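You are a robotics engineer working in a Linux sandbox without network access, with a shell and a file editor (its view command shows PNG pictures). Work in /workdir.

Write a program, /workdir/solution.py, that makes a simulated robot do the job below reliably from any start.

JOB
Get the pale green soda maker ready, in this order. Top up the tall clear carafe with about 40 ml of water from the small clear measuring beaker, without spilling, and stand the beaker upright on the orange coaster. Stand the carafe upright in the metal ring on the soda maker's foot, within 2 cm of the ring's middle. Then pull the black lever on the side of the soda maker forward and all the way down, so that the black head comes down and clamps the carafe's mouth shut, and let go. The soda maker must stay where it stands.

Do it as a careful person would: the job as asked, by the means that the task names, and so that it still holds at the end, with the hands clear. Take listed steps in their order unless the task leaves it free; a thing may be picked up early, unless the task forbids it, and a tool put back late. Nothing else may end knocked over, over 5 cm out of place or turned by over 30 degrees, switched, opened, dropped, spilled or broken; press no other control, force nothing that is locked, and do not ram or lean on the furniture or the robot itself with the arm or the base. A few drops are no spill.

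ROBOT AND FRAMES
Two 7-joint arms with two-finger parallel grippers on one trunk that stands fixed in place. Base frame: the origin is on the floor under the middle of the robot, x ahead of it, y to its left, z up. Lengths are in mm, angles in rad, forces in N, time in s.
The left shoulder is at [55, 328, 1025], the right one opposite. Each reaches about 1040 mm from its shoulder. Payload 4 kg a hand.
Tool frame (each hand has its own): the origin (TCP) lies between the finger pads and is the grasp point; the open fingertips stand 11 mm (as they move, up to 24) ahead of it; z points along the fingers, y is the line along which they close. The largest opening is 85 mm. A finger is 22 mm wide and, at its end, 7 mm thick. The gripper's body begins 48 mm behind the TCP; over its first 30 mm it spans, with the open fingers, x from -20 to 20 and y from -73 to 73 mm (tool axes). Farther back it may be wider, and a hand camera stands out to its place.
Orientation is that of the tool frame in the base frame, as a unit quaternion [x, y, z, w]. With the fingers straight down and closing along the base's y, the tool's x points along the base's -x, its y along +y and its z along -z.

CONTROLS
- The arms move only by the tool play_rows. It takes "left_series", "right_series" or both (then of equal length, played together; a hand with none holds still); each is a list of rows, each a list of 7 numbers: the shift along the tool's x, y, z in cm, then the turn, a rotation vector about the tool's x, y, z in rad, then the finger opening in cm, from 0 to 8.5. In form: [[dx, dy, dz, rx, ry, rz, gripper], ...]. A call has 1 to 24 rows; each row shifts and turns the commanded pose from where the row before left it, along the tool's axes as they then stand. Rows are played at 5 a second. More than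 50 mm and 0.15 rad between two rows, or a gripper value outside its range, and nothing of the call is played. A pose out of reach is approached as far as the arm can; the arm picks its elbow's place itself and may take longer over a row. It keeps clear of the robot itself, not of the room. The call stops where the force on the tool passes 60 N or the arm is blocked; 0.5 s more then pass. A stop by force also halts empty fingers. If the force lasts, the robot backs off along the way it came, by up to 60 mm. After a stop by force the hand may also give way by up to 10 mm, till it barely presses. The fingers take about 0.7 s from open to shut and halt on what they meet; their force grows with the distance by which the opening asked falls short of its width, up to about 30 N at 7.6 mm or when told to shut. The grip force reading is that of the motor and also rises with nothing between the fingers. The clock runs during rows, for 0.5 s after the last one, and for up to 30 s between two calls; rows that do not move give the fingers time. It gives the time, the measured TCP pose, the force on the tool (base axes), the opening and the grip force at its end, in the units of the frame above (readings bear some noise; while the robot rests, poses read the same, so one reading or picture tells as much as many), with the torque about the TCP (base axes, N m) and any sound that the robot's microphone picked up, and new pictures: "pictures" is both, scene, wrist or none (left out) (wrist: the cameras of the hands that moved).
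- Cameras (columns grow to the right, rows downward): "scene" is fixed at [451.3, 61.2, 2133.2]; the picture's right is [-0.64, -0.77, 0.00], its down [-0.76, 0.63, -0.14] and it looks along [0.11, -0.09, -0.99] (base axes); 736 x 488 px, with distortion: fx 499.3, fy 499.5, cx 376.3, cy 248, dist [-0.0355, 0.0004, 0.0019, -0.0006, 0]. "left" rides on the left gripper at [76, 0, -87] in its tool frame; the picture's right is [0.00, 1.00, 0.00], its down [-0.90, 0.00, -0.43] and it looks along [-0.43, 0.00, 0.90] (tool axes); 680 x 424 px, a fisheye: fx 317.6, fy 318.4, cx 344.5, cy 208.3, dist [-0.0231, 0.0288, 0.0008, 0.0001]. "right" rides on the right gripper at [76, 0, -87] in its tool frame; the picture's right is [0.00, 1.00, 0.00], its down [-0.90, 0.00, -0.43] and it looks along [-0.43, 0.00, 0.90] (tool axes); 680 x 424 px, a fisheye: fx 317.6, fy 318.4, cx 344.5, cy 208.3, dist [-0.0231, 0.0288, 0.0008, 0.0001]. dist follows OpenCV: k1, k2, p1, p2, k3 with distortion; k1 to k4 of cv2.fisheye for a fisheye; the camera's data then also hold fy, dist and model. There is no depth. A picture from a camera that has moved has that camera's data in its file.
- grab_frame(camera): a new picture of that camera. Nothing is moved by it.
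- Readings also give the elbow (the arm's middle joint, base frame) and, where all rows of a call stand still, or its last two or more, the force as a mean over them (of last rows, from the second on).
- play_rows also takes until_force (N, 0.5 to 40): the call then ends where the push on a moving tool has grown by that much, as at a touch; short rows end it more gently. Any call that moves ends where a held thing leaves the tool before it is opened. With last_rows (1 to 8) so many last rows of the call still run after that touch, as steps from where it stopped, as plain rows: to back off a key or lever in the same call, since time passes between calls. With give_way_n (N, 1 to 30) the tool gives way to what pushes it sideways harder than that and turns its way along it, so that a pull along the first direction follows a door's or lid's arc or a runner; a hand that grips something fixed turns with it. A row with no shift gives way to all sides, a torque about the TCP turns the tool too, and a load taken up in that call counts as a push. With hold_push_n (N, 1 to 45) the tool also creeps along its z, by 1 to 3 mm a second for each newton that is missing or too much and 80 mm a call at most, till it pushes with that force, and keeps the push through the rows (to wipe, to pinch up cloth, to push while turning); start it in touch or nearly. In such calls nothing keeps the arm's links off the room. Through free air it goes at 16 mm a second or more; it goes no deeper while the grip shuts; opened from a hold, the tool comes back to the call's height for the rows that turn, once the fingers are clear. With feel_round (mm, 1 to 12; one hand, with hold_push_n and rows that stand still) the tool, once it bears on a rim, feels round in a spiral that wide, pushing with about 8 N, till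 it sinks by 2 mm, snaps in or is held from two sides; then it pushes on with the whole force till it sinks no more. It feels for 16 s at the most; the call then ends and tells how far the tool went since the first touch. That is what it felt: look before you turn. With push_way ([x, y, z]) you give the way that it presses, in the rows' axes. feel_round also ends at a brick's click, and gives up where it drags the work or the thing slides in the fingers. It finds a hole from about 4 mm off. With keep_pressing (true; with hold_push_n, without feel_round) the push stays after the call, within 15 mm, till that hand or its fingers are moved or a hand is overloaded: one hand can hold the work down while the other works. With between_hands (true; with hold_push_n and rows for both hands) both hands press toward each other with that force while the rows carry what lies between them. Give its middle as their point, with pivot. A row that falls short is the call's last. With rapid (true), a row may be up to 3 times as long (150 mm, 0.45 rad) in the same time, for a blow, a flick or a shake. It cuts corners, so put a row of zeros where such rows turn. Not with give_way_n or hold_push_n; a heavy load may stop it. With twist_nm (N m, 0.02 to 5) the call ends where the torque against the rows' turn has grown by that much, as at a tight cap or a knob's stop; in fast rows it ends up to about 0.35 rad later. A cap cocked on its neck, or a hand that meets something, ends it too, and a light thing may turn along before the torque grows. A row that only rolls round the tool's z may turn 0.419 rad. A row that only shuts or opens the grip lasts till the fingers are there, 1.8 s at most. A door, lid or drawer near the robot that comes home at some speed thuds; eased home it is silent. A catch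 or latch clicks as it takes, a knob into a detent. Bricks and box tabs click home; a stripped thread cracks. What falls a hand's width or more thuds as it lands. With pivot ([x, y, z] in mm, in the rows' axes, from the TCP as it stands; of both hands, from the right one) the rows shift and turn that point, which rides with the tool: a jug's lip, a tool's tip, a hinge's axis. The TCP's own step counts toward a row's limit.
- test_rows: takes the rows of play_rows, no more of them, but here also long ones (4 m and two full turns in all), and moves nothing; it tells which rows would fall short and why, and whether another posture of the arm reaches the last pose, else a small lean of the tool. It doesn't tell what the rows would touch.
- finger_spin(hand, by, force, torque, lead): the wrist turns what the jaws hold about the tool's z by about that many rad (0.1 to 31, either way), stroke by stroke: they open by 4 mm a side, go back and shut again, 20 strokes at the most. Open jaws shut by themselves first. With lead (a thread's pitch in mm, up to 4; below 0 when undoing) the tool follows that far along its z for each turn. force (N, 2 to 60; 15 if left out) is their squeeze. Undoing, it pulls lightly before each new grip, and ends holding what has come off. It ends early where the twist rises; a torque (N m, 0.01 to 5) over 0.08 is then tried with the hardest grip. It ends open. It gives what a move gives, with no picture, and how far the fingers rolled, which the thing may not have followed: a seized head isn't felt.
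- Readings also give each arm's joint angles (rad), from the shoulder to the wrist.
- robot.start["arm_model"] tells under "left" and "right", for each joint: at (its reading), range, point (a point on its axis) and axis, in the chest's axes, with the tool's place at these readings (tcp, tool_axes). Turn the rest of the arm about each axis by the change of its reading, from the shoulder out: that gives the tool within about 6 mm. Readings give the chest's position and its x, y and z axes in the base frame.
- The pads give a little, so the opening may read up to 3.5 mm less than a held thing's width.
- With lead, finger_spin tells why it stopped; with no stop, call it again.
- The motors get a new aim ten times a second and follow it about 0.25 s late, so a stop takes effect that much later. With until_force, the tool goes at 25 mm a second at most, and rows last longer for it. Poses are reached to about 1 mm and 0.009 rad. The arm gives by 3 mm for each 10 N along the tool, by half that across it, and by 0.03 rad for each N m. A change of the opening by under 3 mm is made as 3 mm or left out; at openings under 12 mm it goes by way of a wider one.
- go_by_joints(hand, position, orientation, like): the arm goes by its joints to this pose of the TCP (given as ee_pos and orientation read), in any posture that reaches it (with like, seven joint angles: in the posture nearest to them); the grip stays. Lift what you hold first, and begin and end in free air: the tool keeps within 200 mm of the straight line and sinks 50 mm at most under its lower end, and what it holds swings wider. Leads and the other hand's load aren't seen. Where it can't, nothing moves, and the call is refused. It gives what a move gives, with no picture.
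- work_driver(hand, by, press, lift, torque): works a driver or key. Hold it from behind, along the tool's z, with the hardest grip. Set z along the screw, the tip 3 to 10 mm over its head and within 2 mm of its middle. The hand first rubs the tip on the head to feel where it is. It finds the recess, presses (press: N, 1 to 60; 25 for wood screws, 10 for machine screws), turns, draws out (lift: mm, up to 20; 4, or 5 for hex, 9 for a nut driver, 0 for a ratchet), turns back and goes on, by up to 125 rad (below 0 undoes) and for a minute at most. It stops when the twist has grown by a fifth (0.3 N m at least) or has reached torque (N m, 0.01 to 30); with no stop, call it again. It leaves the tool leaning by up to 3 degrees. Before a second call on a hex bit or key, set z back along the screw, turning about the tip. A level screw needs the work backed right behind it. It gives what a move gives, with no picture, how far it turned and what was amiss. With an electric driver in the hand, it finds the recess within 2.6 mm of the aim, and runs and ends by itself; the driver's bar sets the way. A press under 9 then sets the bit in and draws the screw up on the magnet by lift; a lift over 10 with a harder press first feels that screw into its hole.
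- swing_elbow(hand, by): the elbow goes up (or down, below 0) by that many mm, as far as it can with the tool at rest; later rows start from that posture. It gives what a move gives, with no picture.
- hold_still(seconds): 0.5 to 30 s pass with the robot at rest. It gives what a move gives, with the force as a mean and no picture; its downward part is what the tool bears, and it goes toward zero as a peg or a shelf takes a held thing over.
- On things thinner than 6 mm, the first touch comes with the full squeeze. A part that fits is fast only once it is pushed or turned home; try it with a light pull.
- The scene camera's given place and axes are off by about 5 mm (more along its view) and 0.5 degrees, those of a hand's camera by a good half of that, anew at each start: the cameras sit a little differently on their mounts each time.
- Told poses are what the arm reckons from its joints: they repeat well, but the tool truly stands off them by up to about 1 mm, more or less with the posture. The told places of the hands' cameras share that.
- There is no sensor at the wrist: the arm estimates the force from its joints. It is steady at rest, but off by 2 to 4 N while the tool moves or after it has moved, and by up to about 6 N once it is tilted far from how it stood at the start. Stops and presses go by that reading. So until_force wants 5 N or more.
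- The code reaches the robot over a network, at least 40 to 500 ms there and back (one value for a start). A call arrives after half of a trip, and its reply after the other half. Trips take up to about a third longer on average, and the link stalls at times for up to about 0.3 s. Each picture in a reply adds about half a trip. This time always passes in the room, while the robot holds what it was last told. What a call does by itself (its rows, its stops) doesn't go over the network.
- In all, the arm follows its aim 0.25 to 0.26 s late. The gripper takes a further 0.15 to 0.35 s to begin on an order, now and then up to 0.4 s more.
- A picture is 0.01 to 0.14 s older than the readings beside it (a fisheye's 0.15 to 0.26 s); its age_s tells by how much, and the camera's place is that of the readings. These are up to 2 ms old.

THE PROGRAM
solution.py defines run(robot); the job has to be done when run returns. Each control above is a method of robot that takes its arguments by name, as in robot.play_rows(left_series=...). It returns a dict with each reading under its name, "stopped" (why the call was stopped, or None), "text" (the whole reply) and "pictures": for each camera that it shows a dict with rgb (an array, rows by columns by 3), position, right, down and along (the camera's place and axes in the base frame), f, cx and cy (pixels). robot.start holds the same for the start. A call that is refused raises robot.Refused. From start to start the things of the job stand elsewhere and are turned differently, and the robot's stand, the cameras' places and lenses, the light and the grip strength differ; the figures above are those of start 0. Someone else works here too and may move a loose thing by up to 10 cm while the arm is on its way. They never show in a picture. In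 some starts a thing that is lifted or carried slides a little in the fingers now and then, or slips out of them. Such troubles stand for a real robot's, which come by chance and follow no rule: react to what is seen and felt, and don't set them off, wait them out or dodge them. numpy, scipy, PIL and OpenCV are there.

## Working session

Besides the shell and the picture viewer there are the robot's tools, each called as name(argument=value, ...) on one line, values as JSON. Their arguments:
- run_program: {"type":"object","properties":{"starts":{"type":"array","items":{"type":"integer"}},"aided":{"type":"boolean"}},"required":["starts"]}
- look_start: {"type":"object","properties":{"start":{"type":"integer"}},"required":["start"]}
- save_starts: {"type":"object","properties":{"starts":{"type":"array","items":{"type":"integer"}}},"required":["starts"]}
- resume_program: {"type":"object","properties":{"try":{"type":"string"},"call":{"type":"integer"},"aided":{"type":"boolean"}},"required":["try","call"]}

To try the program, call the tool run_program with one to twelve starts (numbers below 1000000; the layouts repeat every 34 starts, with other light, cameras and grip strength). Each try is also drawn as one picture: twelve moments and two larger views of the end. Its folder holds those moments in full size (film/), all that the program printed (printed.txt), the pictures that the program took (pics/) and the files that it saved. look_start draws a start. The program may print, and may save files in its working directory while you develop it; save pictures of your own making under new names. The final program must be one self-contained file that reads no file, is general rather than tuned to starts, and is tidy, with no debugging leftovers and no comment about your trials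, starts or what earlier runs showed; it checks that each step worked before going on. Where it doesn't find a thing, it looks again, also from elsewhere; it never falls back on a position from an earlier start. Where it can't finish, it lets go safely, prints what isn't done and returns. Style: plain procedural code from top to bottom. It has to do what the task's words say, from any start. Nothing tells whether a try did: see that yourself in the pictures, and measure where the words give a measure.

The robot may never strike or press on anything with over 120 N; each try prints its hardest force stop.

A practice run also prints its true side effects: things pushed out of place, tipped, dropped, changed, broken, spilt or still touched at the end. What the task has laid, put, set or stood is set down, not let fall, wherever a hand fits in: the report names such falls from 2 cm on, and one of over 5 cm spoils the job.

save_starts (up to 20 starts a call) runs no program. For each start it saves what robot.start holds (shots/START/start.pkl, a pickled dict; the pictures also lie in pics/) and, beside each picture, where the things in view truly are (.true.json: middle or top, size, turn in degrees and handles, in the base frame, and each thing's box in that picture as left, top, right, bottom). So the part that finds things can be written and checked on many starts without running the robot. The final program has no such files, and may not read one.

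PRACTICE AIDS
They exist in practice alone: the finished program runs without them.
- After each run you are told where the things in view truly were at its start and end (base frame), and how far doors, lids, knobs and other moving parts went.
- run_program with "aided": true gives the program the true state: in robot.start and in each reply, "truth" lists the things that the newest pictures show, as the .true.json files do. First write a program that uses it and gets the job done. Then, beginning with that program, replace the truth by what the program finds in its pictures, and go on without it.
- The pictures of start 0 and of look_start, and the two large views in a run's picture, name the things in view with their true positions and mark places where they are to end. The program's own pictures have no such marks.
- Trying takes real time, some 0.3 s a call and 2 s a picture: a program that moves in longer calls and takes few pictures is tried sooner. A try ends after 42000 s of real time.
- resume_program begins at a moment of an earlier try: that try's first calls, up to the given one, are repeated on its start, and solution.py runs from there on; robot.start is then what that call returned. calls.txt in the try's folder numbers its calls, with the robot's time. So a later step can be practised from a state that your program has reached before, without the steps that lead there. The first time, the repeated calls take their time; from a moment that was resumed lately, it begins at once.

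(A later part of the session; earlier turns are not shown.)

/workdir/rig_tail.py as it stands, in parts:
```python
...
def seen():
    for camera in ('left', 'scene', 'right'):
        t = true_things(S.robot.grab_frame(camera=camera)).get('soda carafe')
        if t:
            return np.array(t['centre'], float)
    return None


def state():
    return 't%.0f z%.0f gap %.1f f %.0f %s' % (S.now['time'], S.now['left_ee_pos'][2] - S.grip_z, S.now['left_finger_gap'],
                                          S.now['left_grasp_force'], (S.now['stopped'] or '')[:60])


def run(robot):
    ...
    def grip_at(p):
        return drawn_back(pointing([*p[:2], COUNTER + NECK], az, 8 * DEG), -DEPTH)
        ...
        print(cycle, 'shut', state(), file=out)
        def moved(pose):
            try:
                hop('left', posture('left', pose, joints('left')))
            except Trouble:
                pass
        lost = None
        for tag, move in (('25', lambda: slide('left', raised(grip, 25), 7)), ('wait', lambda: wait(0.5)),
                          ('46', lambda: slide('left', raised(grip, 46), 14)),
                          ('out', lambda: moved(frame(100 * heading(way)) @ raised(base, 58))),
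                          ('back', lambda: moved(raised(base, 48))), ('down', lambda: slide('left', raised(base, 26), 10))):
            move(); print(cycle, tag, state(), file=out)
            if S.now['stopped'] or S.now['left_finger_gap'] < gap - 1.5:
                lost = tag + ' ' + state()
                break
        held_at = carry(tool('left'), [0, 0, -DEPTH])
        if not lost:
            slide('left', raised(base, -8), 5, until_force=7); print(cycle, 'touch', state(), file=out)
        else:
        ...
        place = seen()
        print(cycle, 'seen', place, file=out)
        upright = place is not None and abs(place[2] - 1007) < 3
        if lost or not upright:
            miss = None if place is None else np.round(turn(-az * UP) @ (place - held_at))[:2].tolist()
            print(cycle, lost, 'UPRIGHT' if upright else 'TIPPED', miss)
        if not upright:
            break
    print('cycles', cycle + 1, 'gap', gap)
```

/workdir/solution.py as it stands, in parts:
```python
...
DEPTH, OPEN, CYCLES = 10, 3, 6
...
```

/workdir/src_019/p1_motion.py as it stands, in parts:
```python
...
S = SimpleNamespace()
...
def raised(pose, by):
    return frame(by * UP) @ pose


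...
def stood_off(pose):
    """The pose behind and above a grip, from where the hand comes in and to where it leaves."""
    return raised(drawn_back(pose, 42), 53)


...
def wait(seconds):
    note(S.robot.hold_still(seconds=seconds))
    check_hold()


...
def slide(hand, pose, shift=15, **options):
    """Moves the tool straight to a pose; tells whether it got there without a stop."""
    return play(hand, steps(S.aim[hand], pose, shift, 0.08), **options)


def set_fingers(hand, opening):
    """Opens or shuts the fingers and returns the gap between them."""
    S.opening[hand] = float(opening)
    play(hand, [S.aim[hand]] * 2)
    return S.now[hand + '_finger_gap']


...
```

run_program(starts=[37,51,56,62,68], aided=true)

```text
start 37: the program ran to its end; ended at 147 s after 86 calls; force stops 0; side effects: none; picture: runs/036_start37/film.png
truly, at the start (base frame, mm): small measuring beaker middle [646.0, 57.0, 945.0], turned -148.0 degrees; soda carafe middle [563.0, -71.0, 1007.0], turned 96.0 degrees; cork coaster middle [823.0, 49.0, 913.0], turned 131.0 degrees; soda maker stand top [755.0, -110.0, 926.0], turned -90.0 degrees; soda maker clamp lever middle [770.0, -164.0, 1268.0], turned to 0.1 degrees (shut 0.0, open 85.0); white milk pitcher middle [570.0, -200.0, 972.0], turned -90.0 degrees; strawberry middle [550.0, -438.0, 929.0], turned -154.0 degrees; strawberry middle [581.0, -397.0, 929.0], turned 86.0 degrees; blue berry dish middle [580.0, -420.0, 921.0], turned 90.0 degrees; yellow pasta dish middle [615.0, 270.0, 936.0], turned 90.0 degrees; strawberry middle [604.0, -430.0, 930.0], turned -29.0 degrees; pasta die ring middle [689.0, 270.0, 1035.0], turned to 60.0 degrees (shut 0.0, open 60.0); pasta maker start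 button middle [701.0, 225.0, 1123.0], slid to -0.0 (shut 0.0, open 3.0); blender speed dial middle [717.0, -420.0, 995.0], turned to 0.0 degrees (shut 0.0, open 120.0); flour crock middle [610.0, 610.0, 965.0], turned -90.0 degrees; soda maker head middle [755.0, -110.0, 1182.0], slid to 0.2 (shut 0.0, open 53.0)
truly, at the end (base frame, mm): small measuring beaker middle [646.0, 57.0, 945.0], turned -148.0 degrees; soda carafe middle [565.0, -73.0, 1007.0], turned 106.0 degrees; cork coaster middle [823.0, 49.0, 913.0], turned 131.0 degrees; soda maker stand top [755.0, -110.0, 926.0], turned -90.0 degrees; soda maker clamp lever middle [770.0, -164.0, 1268.0], turned to 0.1 degrees (shut 0.0, open 85.0); soda maker head middle [755.0, -110.0, 1182.0], slid to 0.2 (shut 0.0, open 53.0); white milk pitcher middle [570.0, -200.0, 972.0], turned -90.0 degrees; soda maker gas button middle [780.0, -110.0, 1274.0], slid to -0.0 (shut 0.0, open 8.0); strawberry middle [550.0, -438.0, 929.0], turned -154.0 degrees; strawberry middle [581.0, -397.0, 929.0], turned 86.0 degrees; blue berry dish middle [580.0, -420.0, 921.0], turned 90.0 degrees; soda maker middle [800.0, -110.0, 1086.0], turned -90.0 degrees; strawberry middle [604.0, -430.0, 930.0], turned -29.0 degrees; pasta maker start button middle [701.0, 225.0, 1123.0], slid to -0.0 (shut 0.0, open 3.0); pasta die ring middle [689.0, 270.0, 1035.0], turned to 60.0 degrees (shut 0.0, open 60.0); blender speed dial middle [717.0, -420.0, 995.0], turned to 0.0 degrees (shut 0.0, open 120.0)
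truly, parts that move: soda maker clamp lever turns from 0 (shut) to 85 (open) degrees: 0.1 at the start, 0.1 to 0.1 on the way, 0.1 at the end; pasta die ring turns from 0 (shut) to 60 (open) degrees: 60 at the start, 60 to 60 on the way, 60 at the end; pasta maker start button slides from 0 (shut) to 3 (open) mm: -0 at the start, -0 to -0 on the way, -0 at the end; blender speed dial turns from 0 (shut) to 120 (open) degrees: 0 at the start, 0 to 0 on the way, 0 at the end; soda maker head slides from 0 (shut) to 53 (open) mm: 0.2 at the start, 0.2 to 0.2 on the way, 0.2 at the end; soda maker gas button slides from 0 (shut) to 8 (open) mm: -0 at the start, -0 to -0 on the way, -0 at the end; pasta maker lid turns from 0 (shut) to 98 (open) degrees: -0 at the start, -0 to -0 on the way, -0 at the end
cycles 6 gap 54.4

start 51: the program ran to its end; ended at 148 s after 87 calls; force stops 0; side effects: none; picture: runs/036_start51/film.png
truly, at the start (base frame, mm): small measuring beaker middle [590.0, 220.0, 945.0], turned 180.0 degrees; soda carafe middle [537.0, 125.0, 1007.0], turned 125.0 degrees; cork coaster middle [758.0, 135.0, 913.0], turned -88.0 degrees; soda maker stand top [755.0, -10.0, 926.0], turned -90.0 degrees; soda maker clamp lever middle [770.0, -64.0, 1268.0], turned to 0.1 degrees (shut 0.0, open 85.0); strawberry middle [550.0, -338.0, 929.0], turned -154.0 degrees; strawberry middle [581.0, -297.0, 929.0], turned 86.0 degrees; blue berry dish middle [580.0, -320.0, 921.0], turned 90.0 degrees; strawberry middle [604.0, -330.0, 930.0], turned -29.0 degrees; yellow pasta dish middle [615.0, 370.0, 936.0], turned 90.0 degrees; pasta maker start button middle [701.0, 325.0, 1123.0], slid to -0.0 (shut 0.0, open 3.0);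 pasta die ring middle [689.0, 370.0, 1035.0], turned to 60.0 degrees (shut 0.0, open 60.0); white milk pitcher middle [570.0, -100.0, 972.0], turned -90.0 degrees; blender speed dial middle [717.0, -320.0, 995.0], turned to 0.0 degrees (shut 0.0, open 120.0); blender jug middle [810.0, -345.0, 1163.0], turned -90.0 degrees
truly, at the end (base frame, mm): small measuring beaker middle [590.0, 220.0, 945.0], turned 180.0 degrees; soda carafe middle [538.0, 126.0, 1007.0], turned 130.0 degrees; cork coaster middle [758.0, 135.0, 913.0], turned -88.0 degrees; soda maker stand top [755.0, -10.0, 926.0], turned -90.0 degrees; soda maker clamp lever middle [770.0, -64.0, 1268.0], turned to 0.1 degrees (shut 0.0, open 85.0); pasta maker start button middle [701.0, 325.0, 1123.0], slid to -0.0 (shut 0.0, open 3.0); strawberry middle [550.0, -338.0, 929.0], turned -154.0 degrees; soda maker head middle [755.0, -10.0, 1182.0], slid to 0.2 (shut 0.0, open 53.0); strawberry middle [581.0, -297.0, 929.0], turned 86.0 degrees; blue berry dish middle [580.0, -320.0, 921.0], turned 90.0 degrees; pasta die ring middle [689.0, 370.0, 1035.0], turned to 60.0 degrees (shut 0.0, open 60.0); strawberry middle [604.0, -330.0, 930.0], turned -29.0 degrees; yellow pasta dish middle [615.0, 370.0, 936.0], turned 90.0 degrees; white milk pitcher middle [570.0, -100.0, 972.0], turned -90.0 degrees; soda maker gas button middle [780.0, -10.0, 1274.0], slid to -0.0 (shut 0.0, open 8.0); soda maker middle [800.0, -10.0, 1086.0], turned -90.0 degrees
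truly, parts that move: soda maker clamp lever turns from 0 (shut) to 85 (open) degrees: 0.1 at the start, 0.1 to 0.1 on the way, 0.1 at the end; pasta maker start button slides from 0 (shut) to 3 (open) mm: -0 at the start, -0 to -0 on the way, -0 at the end; pasta die ring turns from 0 (shut) to 60 (open) degrees: 60 at the start, 60 to 60 on the way, 60 at the end; blender speed dial turns from 0 (shut) to 120 (open) degrees: 0 at the start, 0 to 0 on the way, 0 at the end; pasta maker lid turns from 0 (shut) to 98 (open) degrees: -0 at the start, -0 to -0 on the way, -0 at the end; soda maker head slides from 0 (shut) to 53 (open) mm: 0.2 at the start, 0.2 to 0.2 on the way, 0.2 at the end; soda maker gas button slides from 0 (shut) to 8 (open) mm: -0 at the start, -0 to -0 on the way, -0 at the end
cycles 6 gap 53.1

start 56: the program ran to its end; ended at 38 s after 16 calls; force stops 0; side effects: soda carafe tipped; spilled 178 ml or g; soda carafe was dropped, not set down; something was spilt; soda carafe was let fall 10 cm into its place; picture: runs/036_start56/film.png
truly, at the start (base frame, mm): small measuring beaker middle [590.0, 220.0, 945.0], turned 180.0 degrees; soda carafe middle [523.0, 127.0, 1007.0], turned -34.0 degrees; cork coaster middle [832.0, 174.0, 913.0], turned 47.0 degrees; soda maker stand top [755.0, -10.0, 926.0], turned -90.0 degrees; soda maker clamp lever middle [770.0, -64.0, 1268.0], turned to 0.1 degrees (shut 0.0, open 85.0); strawberry middle [550.0, -338.0, 929.0], turned -154.0 degrees; strawberry middle [581.0, -297.0, 929.0], turned 86.0 degrees; blue berry dish middle [580.0, -320.0, 921.0], turned 90.0 degrees; strawberry middle [604.0, -330.0, 930.0], turned -29.0 degrees; yellow pasta dish middle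 [615.0, 370.0, 936.0], turned 90.0 degrees; pasta maker start button middle [701.0, 325.0, 1123.0], slid to -0.0 (shut 0.0, open 3.0); pasta die ring middle [689.0, 370.0, 1035.0], turned to 60.0 degrees (shut 0.0, open 60.0); white milk pitcher middle [570.0, -100.0, 972.0], turned -90.0 degrees; blender speed dial middle [717.0, -320.0, 995.0], turned to 0.0 degrees (shut 0.0, open 120.0); blender jug middle [810.0, -345.0, 1163.0], turned -90.0 degrees; blender drive middle [810.0, -320.0, 1056.0], turned to 0.0 degrees (shut 0.0, open 180.0)
truly, at the end (base frame, mm): small measuring beaker middle [590.0, 220.0, 945.0], turned 180.0 degrees; soda carafe middle [686.0, 122.0, 948.0], turned -65.0 degrees; soda maker stand top [755.0, -10.0, 926.0], turned -90.0 degrees; soda maker clamp lever middle [770.0, -64.0, 1268.0], turned to 0.1 degrees (shut 0.0, open 85.0); soda maker head middle [755.0, -10.0, 1182.0], slid to 0.2 (shut 0.0, open 53.0); soda maker gas button middle [780.0, -10.0, 1274.0], slid to -0.0 (shut 0.0, open 8.0); strawberry middle [550.0, -338.0, 929.0], turned -154.0 degrees; strawberry middle [581.0, -297.0, 929.0], turned 86.0 degrees; pasta maker start button middle [701.0, 325.0, 1123.0], slid to -0.0 (shut 0.0, open 3.0); blue berry dish middle [580.0, -320.0, 921.0], turned 90.0 degrees; strawberry middle [604.0, -330.0, 930.0], turned -29.0 degrees; white milk pitcher middle [570.0, -100.0, 972.0], turned -90.0 degrees; soda maker middle [800.0, -10.0, 1086.0], turned -90.0 degrees; pasta die ring middle [689.0, 370.0, 1035.0], turned to 60.0 degrees (shut 0.0, open 60.0); blender speed dial middle [717.0, -320.0, 995.0], turned to 0.0 degrees (shut 0.0, open 120.0); yellow pasta dish middle [615.0, 370.0, 936.0], turned 90.0 degrees
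truly, parts that move: soda maker clamp lever turns from 0 (shut) to 85 (open) degrees: 0.1 at the start, 0.1 to 0.1 on the way, 0.1 at the end; pasta maker start button slides from 0 (shut) to 3 (open) mm: -0 at the start, -0 to -0 on the way, -0 at the end; pasta die ring turns from 0 (shut) to 60 (open) degrees: 60 at the start, 60 to 60 on the way, 60 at the end; blender speed dial turns from 0 (shut) to 120 (open) degrees: 0 at the start, 0 to 0 on the way, 0 at the end; blender drive turns from 0 (shut) to 180 (open) degrees: 0 at the start, 0 to 0 on the way, 0 at the end; pasta maker lid turns from 0 (shut) to 98 (open) degrees: -0 at the start, -0 to -0 on the way, -0 at the end; soda maker head slides from 0 (shut) to 53 (open) mm: 0.2 at the start, 0.2 to 0.2 on the way, 0.2 at the end; soda maker gas button slides from 0 (shut) to 8 (open) mm: -0 at the start, -0 to -0 on the way, -0 at the end
0 out t32 z59 gap 51.5 f 0 stopped (left hand): the held thing left the tool; the comma TIPPED [13.0, 121.0]
cycles 1 gap 55.4

start 62: the program ran to its end; ended at 161 s after 87 calls; force stops 0; side effects: none; picture: runs/036_start62/film.png
truly, at the start (base frame, mm): small measuring beaker middle [601.0, 114.0, 945.0], turned 73.0 degrees; soda carafe middle [511.0, -20.0, 1007.0], turned 83.0 degrees; cork coaster middle [810.0, 33.0, 913.0], turned 86.0 degrees; soda maker stand top [755.0, -110.0, 926.0], turned -90.0 degrees; soda maker clamp lever middle [770.0, -164.0, 1268.0], turned to 0.1 degrees (shut 0.0, open 85.0); white milk pitcher middle [570.0, -200.0, 972.0], turned -90.0 degrees; strawberry middle [550.0, -438.0, 929.0], turned -154.0 degrees; strawberry middle [581.0, -397.0, 929.0], turned 86.0 degrees; blue berry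 dish middle [580.0, -420.0, 921.0], turned 90.0 degrees; yellow pasta dish middle [615.0, 270.0, 936.0], turned 90.0 degrees; strawberry middle [604.0, -430.0, 930.0], turned -29.0 degrees; pasta die ring middle [689.0, 270.0, 1035.0], turned to 60.0 degrees (shut 0.0, open 60.0); pasta maker start button middle [701.0, 225.0, 1123.0], slid to -0.0 (shut 0.0, open 3.0); blender speed dial middle [717.0, -420.0, 995.0], turned to 0.0 degrees (shut 0.0, open 120.0); flour crock middle [610.0, 610.0, 965.0], turned -90.0 degrees; soda maker head middle [755.0, -110.0, 1182.0], slid to 0.2 (shut 0.0, open 53.0)
truly, at the end (base frame, mm): small measuring beaker middle [601.0, 114.0, 945.0], turned 73.0 degrees; soda carafe middle [511.0, -20.0, 1007.0], turned 78.0 degrees; cork coaster middle [810.0, 33.0, 913.0], turned 86.0 degrees; soda maker stand top [755.0, -110.0, 926.0], turned -90.0 degrees; soda maker clamp lever middle [770.0, -164.0, 1268.0], turned to 0.1 degrees (shut 0.0, open 85.0); white milk pitcher middle [570.0, -200.0, 972.0], turned -90.0 degrees; strawberry middle [550.0, -438.0, 929.0], turned -154.0 degrees; soda maker head middle [755.0, -110.0, 1182.0], slid to 0.2 (shut 0.0, open 53.0); strawberry middle [581.0, -397.0, 929.0], turned 86.0 degrees; blue berry dish middle [580.0, -420.0, 921.0], turned 90.0 degrees; pasta maker start button middle [701.0, 225.0, 1123.0], slid to -0.0 (shut 0.0, open 3.0); strawberry middle [604.0, -430.0, 930.0], turned -29.0 degrees; soda maker gas button middle [780.0, -110.0, 1274.0], slid to -0.0 (shut 0.0, open 8.0); pasta die ring middle [689.0, 270.0, 1035.0], turned to 60.0 degrees (shut 0.0, open 60.0); yellow pasta dish middle [615.0, 270.0, 936.0], turned 90.0 degrees; soda maker middle [800.0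, -110.0, 1086.0], turned -90.0 degrees
truly, parts that move: soda maker clamp lever turns from 0 (shut) to 85 (open) degrees: 0.1 at the start, 0.1 to 0.1 on the way, 0.1 at the end; pasta die ring turns from 0 (shut) to 60 (open) degrees: 60 at the start, 60 to 60 on the way, 60 at the end; pasta maker start button slides from 0 (shut) to 3 (open) mm: -0 at the start, -0 to -0 on the way, -0 at the end; blender speed dial turns from 0 (shut) to 120 (open) degrees: 0 at the start, 0 to 0 on the way, 0 at the end; soda maker head slides from 0 (shut) to 53 (open) mm: 0.2 at the start, 0.2 to 0.2 on the way, 0.2 at the end; pasta maker lid turns from 0 (shut) to 98 (open) degrees: -0 at the start, -0 to -0 on the way, -0 at the end; soda maker gas button slides from 0 (shut) to 8 (open) mm: -0 at the start, -0 to -0 on the way, -0 at the end
cycles 6 gap 54.8

start 68: the program ran to its end; ended at 138 s after 88 calls; force stops 0; side effects: none; picture: runs/036_start68/film.png
truly, at the start (base frame, mm): small measuring beaker middle [492.0, 169.0, 945.0], turned -48.0 degrees; soda carafe middle [469.0, 42.0, 1007.0], turned -118.0 degrees; cork coaster middle [816.0, 136.0, 913.0], turned -27.0 degrees; soda maker stand top [705.0, -60.0, 926.0], turned -90.0 degrees; soda maker clamp lever middle [720.0, -114.0, 1268.0], turned to 0.1 degrees (shut 0.0, open 85.0); strawberry middle [500.0, -388.0, 929.0], turned -154.0 degrees; strawberry middle [531.0, -347.0, 929.0], turned 86.0 degrees; blue berry dish middle [530.0, -370.0, 921.0], turned 90.0 degrees; strawberry middle [554.0, -380.0, 930.0], turned -29.0 degrees; yellow pasta dish middle [565.0, 320.0, 936.0], turned 90.0 degrees; white milk pitcher middle [520.0, -150.0, 972.0],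 turned -90.0 degrees; pasta die ring middle [639.0, 320.0, 1035.0], turned to 60.0 degrees (shut 0.0, open 60.0); pasta maker start button middle [651.0, 275.0, 1123.0], slid to -0.0 (shut 0.0, open 3.0); blender speed dial middle [667.0, -370.0, 995.0], turned to 0.0 degrees (shut 0.0, open 120.0); blender jug middle [760.0, -395.0, 1163.0], turned -90.0 degrees; blender drive middle [760.0, -370.0, 1056.0], turned to 0.0 degrees (shut 0.0, open 180.0)
truly, at the end (base frame, mm): small measuring beaker middle [492.0, 169.0, 945.0], turned -48.0 degrees; soda carafe middle [469.0, 41.0, 1007.0], turned -116.0 degrees; cork coaster middle [816.0, 136.0, 913.0], turned -27.0 degrees; soda maker stand top [705.0, -60.0, 926.0], turned -90.0 degrees; soda maker clamp lever middle [720.0, -114.0, 1268.0], turned to 0.1 degrees (shut 0.0, open 85.0); strawberry middle [500.0, -388.0, 929.0], turned -154.0 degrees; strawberry middle [531.0, -347.0, 929.0], turned 86.0 degrees; blue berry dish middle [530.0, -370.0, 921.0], turned 90.0 degrees; strawberry middle [554.0, -380.0, 930.0], turned -29.0 degrees; white milk pitcher middle [520.0, -150.0, 972.0], turned -90.0 degrees; pasta maker start button middle [651.0, 275.0, 1123.0], slid to -0.0 (shut 0.0, open 3.0); soda maker head middle [705.0, -60.0, 1182.0], slid to 0.2 (shut 0.0, open 53.0); blender speed dial middle [667.0, -370.0, 995.0], turned to 0.0 degrees (shut 0.0, open 120.0); pasta die ring middle [639.0, 320.0, 1035.0], turned to 60.0 degrees (shut 0.0, open 60.0); soda maker gas button middle [730.0, -60.0, 1274.0], slid to -0.0 (shut 0.0, open 8.0); yellow pasta dish middle [565.0, 320.0, 936.0], turned 90.0 degrees
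truly, parts that move: soda maker clamp lever turns from 0 (shut) to 85 (open) degrees: 0.1 at the start, 0.1 to 0.1 on the way, 0.1 at the end; pasta die ring turns from 0 (shut) to 60 (open) degrees: 60 at the start, 60 to 60 on the way, 60 at the end; pasta maker start button slides from 0 (shut) to 3 (open) mm: -0 at the start, -0 to -0 on the way, -0 at the end; blender speed dial turns from 0 (shut) to 120 (open) degrees: 0 at the start, 0 to 0 on the way, 0 at the end; blender drive turns from 0 (shut) to 180 (open) degrees: 0 at the start, 0 to 0 on the way, 0 at the end; pasta maker lid turns from 0 (shut) to 98 (open) degrees: -0 at the start, -0 to -0 on the way, -0 at the end; soda maker head slides from 0 (shut) to 53 (open) mm: 0.2 at the start, 0.2 to 0.2 on the way, 0.2 at the end; soda maker gas button slides from 0 (shut) to 8 (open) mm: -0 at the start, -0 to -0 on the way, -0 at the end
cycles 6 gap 55.5
```

```bash
cd /workdir; cat runs/036_start56/rig.txt; ls runs/036_start56/film runs/036_start56/pics; cat runs/036_start56/calls.txt; for s in 51 62 68; do awk '/hard|shut|down/{printf "%s %s/%s; ", $2,$6,$8} END{print ""}' runs/036_start$s/rig.txt; done; cat mont.py
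```

```text
clear 98.71150438746156 -50.0
az -50.0
0 hard t25 z-1 gap 55.4 f 40 
0 shut t27 z-1 gap 55.4 f 21 
0 25 t28 z24 gap 55.4 f 21 
0 wait t30 z24 gap 55.4 f 21 
0 46 t31 z46 gap 55.4 f 21 
0 out t32 z59 gap 51.5 f 0 stopped (left hand): the held thing left the tool; the comma
0 seen [686. 122. 948.]
runs/036_start56/film:
00_0s.png
01_9s.png
02_9s.png
03_15s.png
04_15s.png
05_23s.png
06_23s.png
07_28s.png
08_28s.png
09_34s.png
10_34s.png
11_38s.png

runs/036_start56/pics:
000_left.json
000_left.png
000_right.json
000_right.png
000_scene.json
000_scene.png
021_left.json
021_left.png
1 8.8 s go_by_joints
2 12.0 s go_by_joints
3 15.2 s go_by_joints
4 18.6 s go_by_joints
5 19.4 s play_rows
6 23.0 s play_rows
7 25.2 s play_rows
8 26.8 s play_rows
9 28.3 s play_rows
10 29.5 s hold_still
11 30.6 s play_rows
12 32.2 s go_by_joints
13 34.4 s hold_still
14 36.1 s play_rows
15 37.6 s play_rows
16 37.8 s grab_frame
hard 54.4/28; shut 54.4/16; down 54.4/16; hard 54.0/28; shut 54.0/17; down 54.0/17; hard 53.5/28; shut 53.5/17; down 53.5/17; hard 53.5/28; shut 53.5/17; down 53.5/17; hard 53.5/28; shut 53.5/17; down 53.5/17; hard 53.1/28; shut 53.1/17; down 52.5/15; 
hard 55.1/24; shut 55.1/24; down 55.1/25; hard 55.1/25; shut 55.1/25; down 55.1/25; hard 55.1/25; shut 55.1/24; down 55.1/25; hard 55.1/24; shut 55.1/24; down 54.8/25; hard 55.1/25; shut 55.1/24; down 55.1/25; hard 54.8/25; shut 54.8/24; down 53.6/21; 
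hard 55.5/22; shut 55.5/22; down 55.2/21; hard 55.5/21; shut 55.5/21; down 55.2/22; hard 55.5/22; shut 55.5/22; down 55.5/22; hard 55.2/22; shut 55.2/22; down 55.2/22; hard 56.0/22; shut 56.0/22; down 56.0/22; hard 55.5/22; shut 55.5/22; down 55.5/21; 
import sys,cv2,numpy as np
def mont(ims,cols,out,scale=1.0):
    ims=[cv2.imread(i) if isinstance(i,str) else i for i in ims]
    h=max(i.shape[0] for i in ims); w=max(i.shape[1] for i in ims)
    rows=(len(ims)+cols-1)//cols
    M=np.zeros((rows*h,cols*w,3),np.uint8)
    for k,i in enumerate(ims):
        if i.ndim==2: i=cv2.cvtColor(i,cv2.COLOR_GRAY2BGR)
        M[k//cols*h:k//cols*h+i.shape[0],k%cols*w:k%cols*w+i.shape[1]]=i
    if scale!=1: M=cv2.resize(M,None,fx=scale,fy=scale,interpolation=cv2.INTER_AREA if scale<1 else cv2.INTER_CUBIC)
    cv2.imwrite(out,M)
if __name__=='__main__':
    mont(sys.argv[4:],int(sys.argv[2]),sys.argv[1],float(sys.argv[3]))
```

View /workdir/runs/036_start56/film.png

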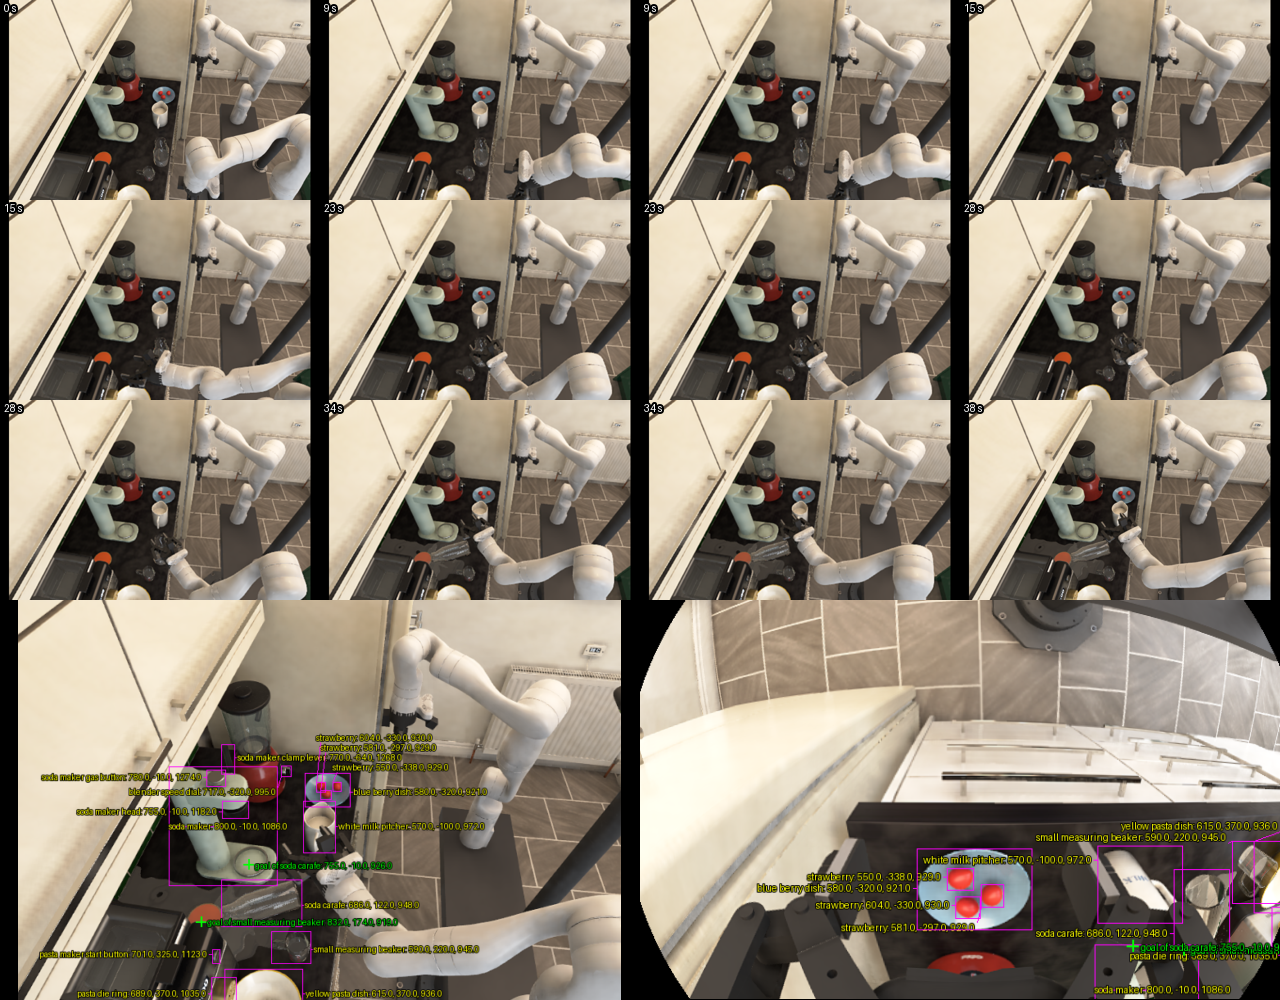

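```bash
cd /workdir && for s in 42 44; do echo == $s; grep -n -B7 -A1 "TROUBLE the carafe" runs/018_start$s/log.txt | grep -v '##  *check' | sed -E 's/q\[[^]]*\]//; s/carafe_to_ring>//' | cut -c1-170; done; for r in 021 022 023 024 025 026 029; do echo == $r; cut -c1-210 runs/${r}_start*/printed.txt | tail -4; done
```

```text
== 42
209-181 t393.7 take>slide>play  l [624.6, 50.7, 1086.5]  F[-2.2, 0.4, 2.2] gap 85.0
210-182 t395.9 take>set_fingers>play  l [624.3, 50.4, 1086.5]  F[-3.0, 0.0, 2.1] gap 55.4
211-183 t397.5 take>slide>play  l [624.0, 50.8, 1111.8]  F[-1.0, 0.5, -3.6] gap 55.4
212-185 t-1.0 take>look left
213-   ## held carafe [625, 48, 930] score 0.62  slip [-4.5, 0.2, 1.6] [-0.0, 0.3, -0.7] 
214-186 t401.1 bring>slide>play  l [624.7, 50.2, 1137.8]  F[-1.7, -0.3, 2.2] gap 15.6
215-   STOP stopped in row 2 (left hand): the held thing left the tool; the commanded pose is now the measured one
216:   ## TROUBLE the carafe slipped out of the fingers
217-187 t403.5 back_off>slide>play  l [624.8, 49.8, 1248.2]  F[-1.0, -0.2, 1.8] gap 0.0
== 44
172-145 t319.2 take>slide>play  l [500.6, 58.7, 1137.7]  F[0.2, -1.2, -1.2] gap 84.8
173-146 t322.5 take>slide>play  l [542.7, 55.4, 1086.1]  F[-0.4, -0.6, 0.6] gap 84.8
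174-147 t324.8 take>set_fingers>play  l [542.6, 55.1, 1086.6]  F[-0.5, 0.2, 0.1] gap 56.0
175-148 t326.2 take>slide>play  l [543.1, 54.6, 1116.0]  F[1.2, -1.9, -0.4] gap 57.2
176:   ## TROUBLE the carafe slipped out of the fingers
177-150 t328.8 back_off>slide>play  l [542.9, 55.5, 1149.5]  F[1.7, -1.3, -2.4] gap 0.0
== 021
chest position: [0.2, 0.1, 1024.8]
chest axes: [[1.0, 0.0, -0.0001], [0.0, 1.0, 0.0], [0.0001, 0.0, 1.0]]
[325.3, None, [523.2, 126.9, 1131.5], [0.684, -0.319, 0.595, 0.277], [-1.1, 0.4, -6.0], [0.02, -0.39, 0.08], 56.8, 39.5]
[327.1, None, [523.2, 126.9, 1131.5], [0.684, -0.319, 0.595, 0.277], [-1.1, 0.4, -6.1], [0.02, -0.4, 0.08], 56.8, 39.7]
== 022
right_elbow: [-53.0, -260.0, 1424.0]
chest position: [0.1, 0.2, 1024.8]
chest axes: [[1.0, -0.0001, 0.0], [0.0001, 1.0, -0.0001], [0.0, 0.0001, 1.0]]
stopped (left hand): the held thing left the tool; the commanded pose is now the measured one
== 023
[325.5, 'stopped in row 7 (left hand): the held thing left the tool; the commanded pose is now the measured one', [568.5, 114.8, 1139.4], 41.2]
== 024
45 [324.8, None, [523.9, 126.8, 1062.2], [-0.1, 0.6, -5.2], 77.5] [([524.0, 127.0, 1051.0], [954.0, 1148.0])]
carry [327.1, 'stopped in row 7 (left hand): the held thing left the tool; the commanded pose is now the measured one', [571.1, 114.6, 1070.5], [-0.5, -1.2, 1.7], 11.6] [([649.0, 74.0, 956.0], [899.0, 1012.0])]
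after [328.3, None, [571.1, 114.6, 1070.8], [-0.7, -1.0, 1.3], 0.0] [([649.0, 74.0, 956.0], [899.0, 1012.0])]
open [332.2, None, [571.1, 114.6, 1070.9], [-0.7, -1.1, 1.3], 85.1] [([649.0, 74.0, 956.0], [899.0, 1012.0])]
== 025
t [322.3, None, [523.6, 126.9, 1149.4], [0.9, 0.1, -4.4], 55.4] [([523.0, 128.0, 1069.0], [972.0, 1166.0])]
t [322.3, None, [523.6, 126.9, 1149.4], [0.9, 0.1, -4.4], 55.4] [([523.0, 128.0, 1069.0], [971.0, 1166.0])]
t [322.3, None, [523.6, 126.9, 1149.4], [0.9, 0.1, -4.4], 55.4] [([523.0, 128.0, 1069.0], [971.0, 1166.0])]
after [324.4, None, [523.6, 126.9, 1149.0], [0.9, 0.2, -4.6], 55.4] [([523.0, 128.0, 1069.0], [971.0, 1166.0])]
== 026
t [323.9, None, [524.3, 126.4, 1187.0], [0.4, -0.2, -4.8], 55.4] [([523.0, 127.0, 1107.0], [1009.0, 1204.0])]
t [323.9, None, [524.3, 126.4, 1187.0], [0.4, -0.2, -4.8], 55.4] [([523.0, 127.0, 1107.0], [1009.0, 1204.0])]
t [323.9, None, [524.3, 126.4, 1187.0], [0.4, -0.2, -4.8], 55.4] [([523.0, 127.0, 1107.0], [1009.0, 1204.0])]
after [326.0, None, [524.3, 126.4, 1186.9], [0.4, -0.1, -5.0], 55.4] [([523.0, 127.0, 1107.0], [1009.0, 1204.0])]
== 029
46 [330.2, None, [549.2, 54.9, 1131.3], [0.7, -1.3, -7.9], 55.3] [([543.0, 55.0, 1026.0], [929.0, 1124.0])]
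carry [332.7, None, [619.5, 55.0, 1138.9], [-0.9, -1.5, -6.0], 55.3] [([613.0, 55.0, 1034.0], [937.0, 1132.0])]
after [333.9, None, [619.7, 55.0, 1138.8], [-1.1, -1.7, -6.1], 55.3] [([614.0, 55.0, 1034.0], [937.0, 1132.0])]
18.3
```

```bash
cd /workdir && export OMP_NUM_THREADS=1 OPENBLAS_NUM_THREADS=1
python - <<'EOF'
s=open('rig_tail.py').read()
s=s.replace("""('46', lambda: slide('left', raised(grip, 46), 14)),""","""('up', lambda: slide('left', raised(grip, HIGH), 7)),""")
s=s.replace("raised(base, 58))),","raised(base, HIGH))),").replace("moved(raised(base, 48))","moved(raised(base, HIGH))")
s=s.replace("""    print('cycles', cycle + 1, 'gap', gap)""","""    print('cycles', cycle + 1, 'gap', gap)
    for height in RELEASES if upright else ():
        grip = grip_at(place)
        slide('left', stood_off(grip)); slide('left', grip, 8, until_force=8)
        set_fingers('left', 0)
        slide('left', raised(grip, height), 10); before = state()
        set_fingers('left', 85); wait(1.5)
        slide('left', stood_off(S.aim['left']), 20)
        last, place = place, seen()
        print('release', before, np.round(place - last))
        if abs(place[2] - 1007) > 3:
            break""")
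open('rig_tail.py','w').write(s)
EOF
cat > mkrig.sh <<'EOF'
#!/bin/bash
# mkrig.sh DEPTH SLACK CYCLES HIGH RELEASES
cd /workdir; (cat src/p1_motion.py; echo "DEPTH, OPEN, CYCLES, HIGH, RELEASES = $1, $2, $3, $4, [$5]"; cat rig_tail.py) > solution.py; python -c "compile(open('/workdir/solution.py').read(),'s','exec')"
EOF
./mkrig.sh 0 0 10 34 45,58; python t_rig.py 56 | tail -4
```

```text
cycles 10 gap 55
release t0 z45 gap 55.0 f 0  [0. 0. 0.]
release t0 z57 gap 55.0 f 0  [0. 0. 0.]
56 ['clear 98.71150438746156 -50.0', 'az -50.0']
```

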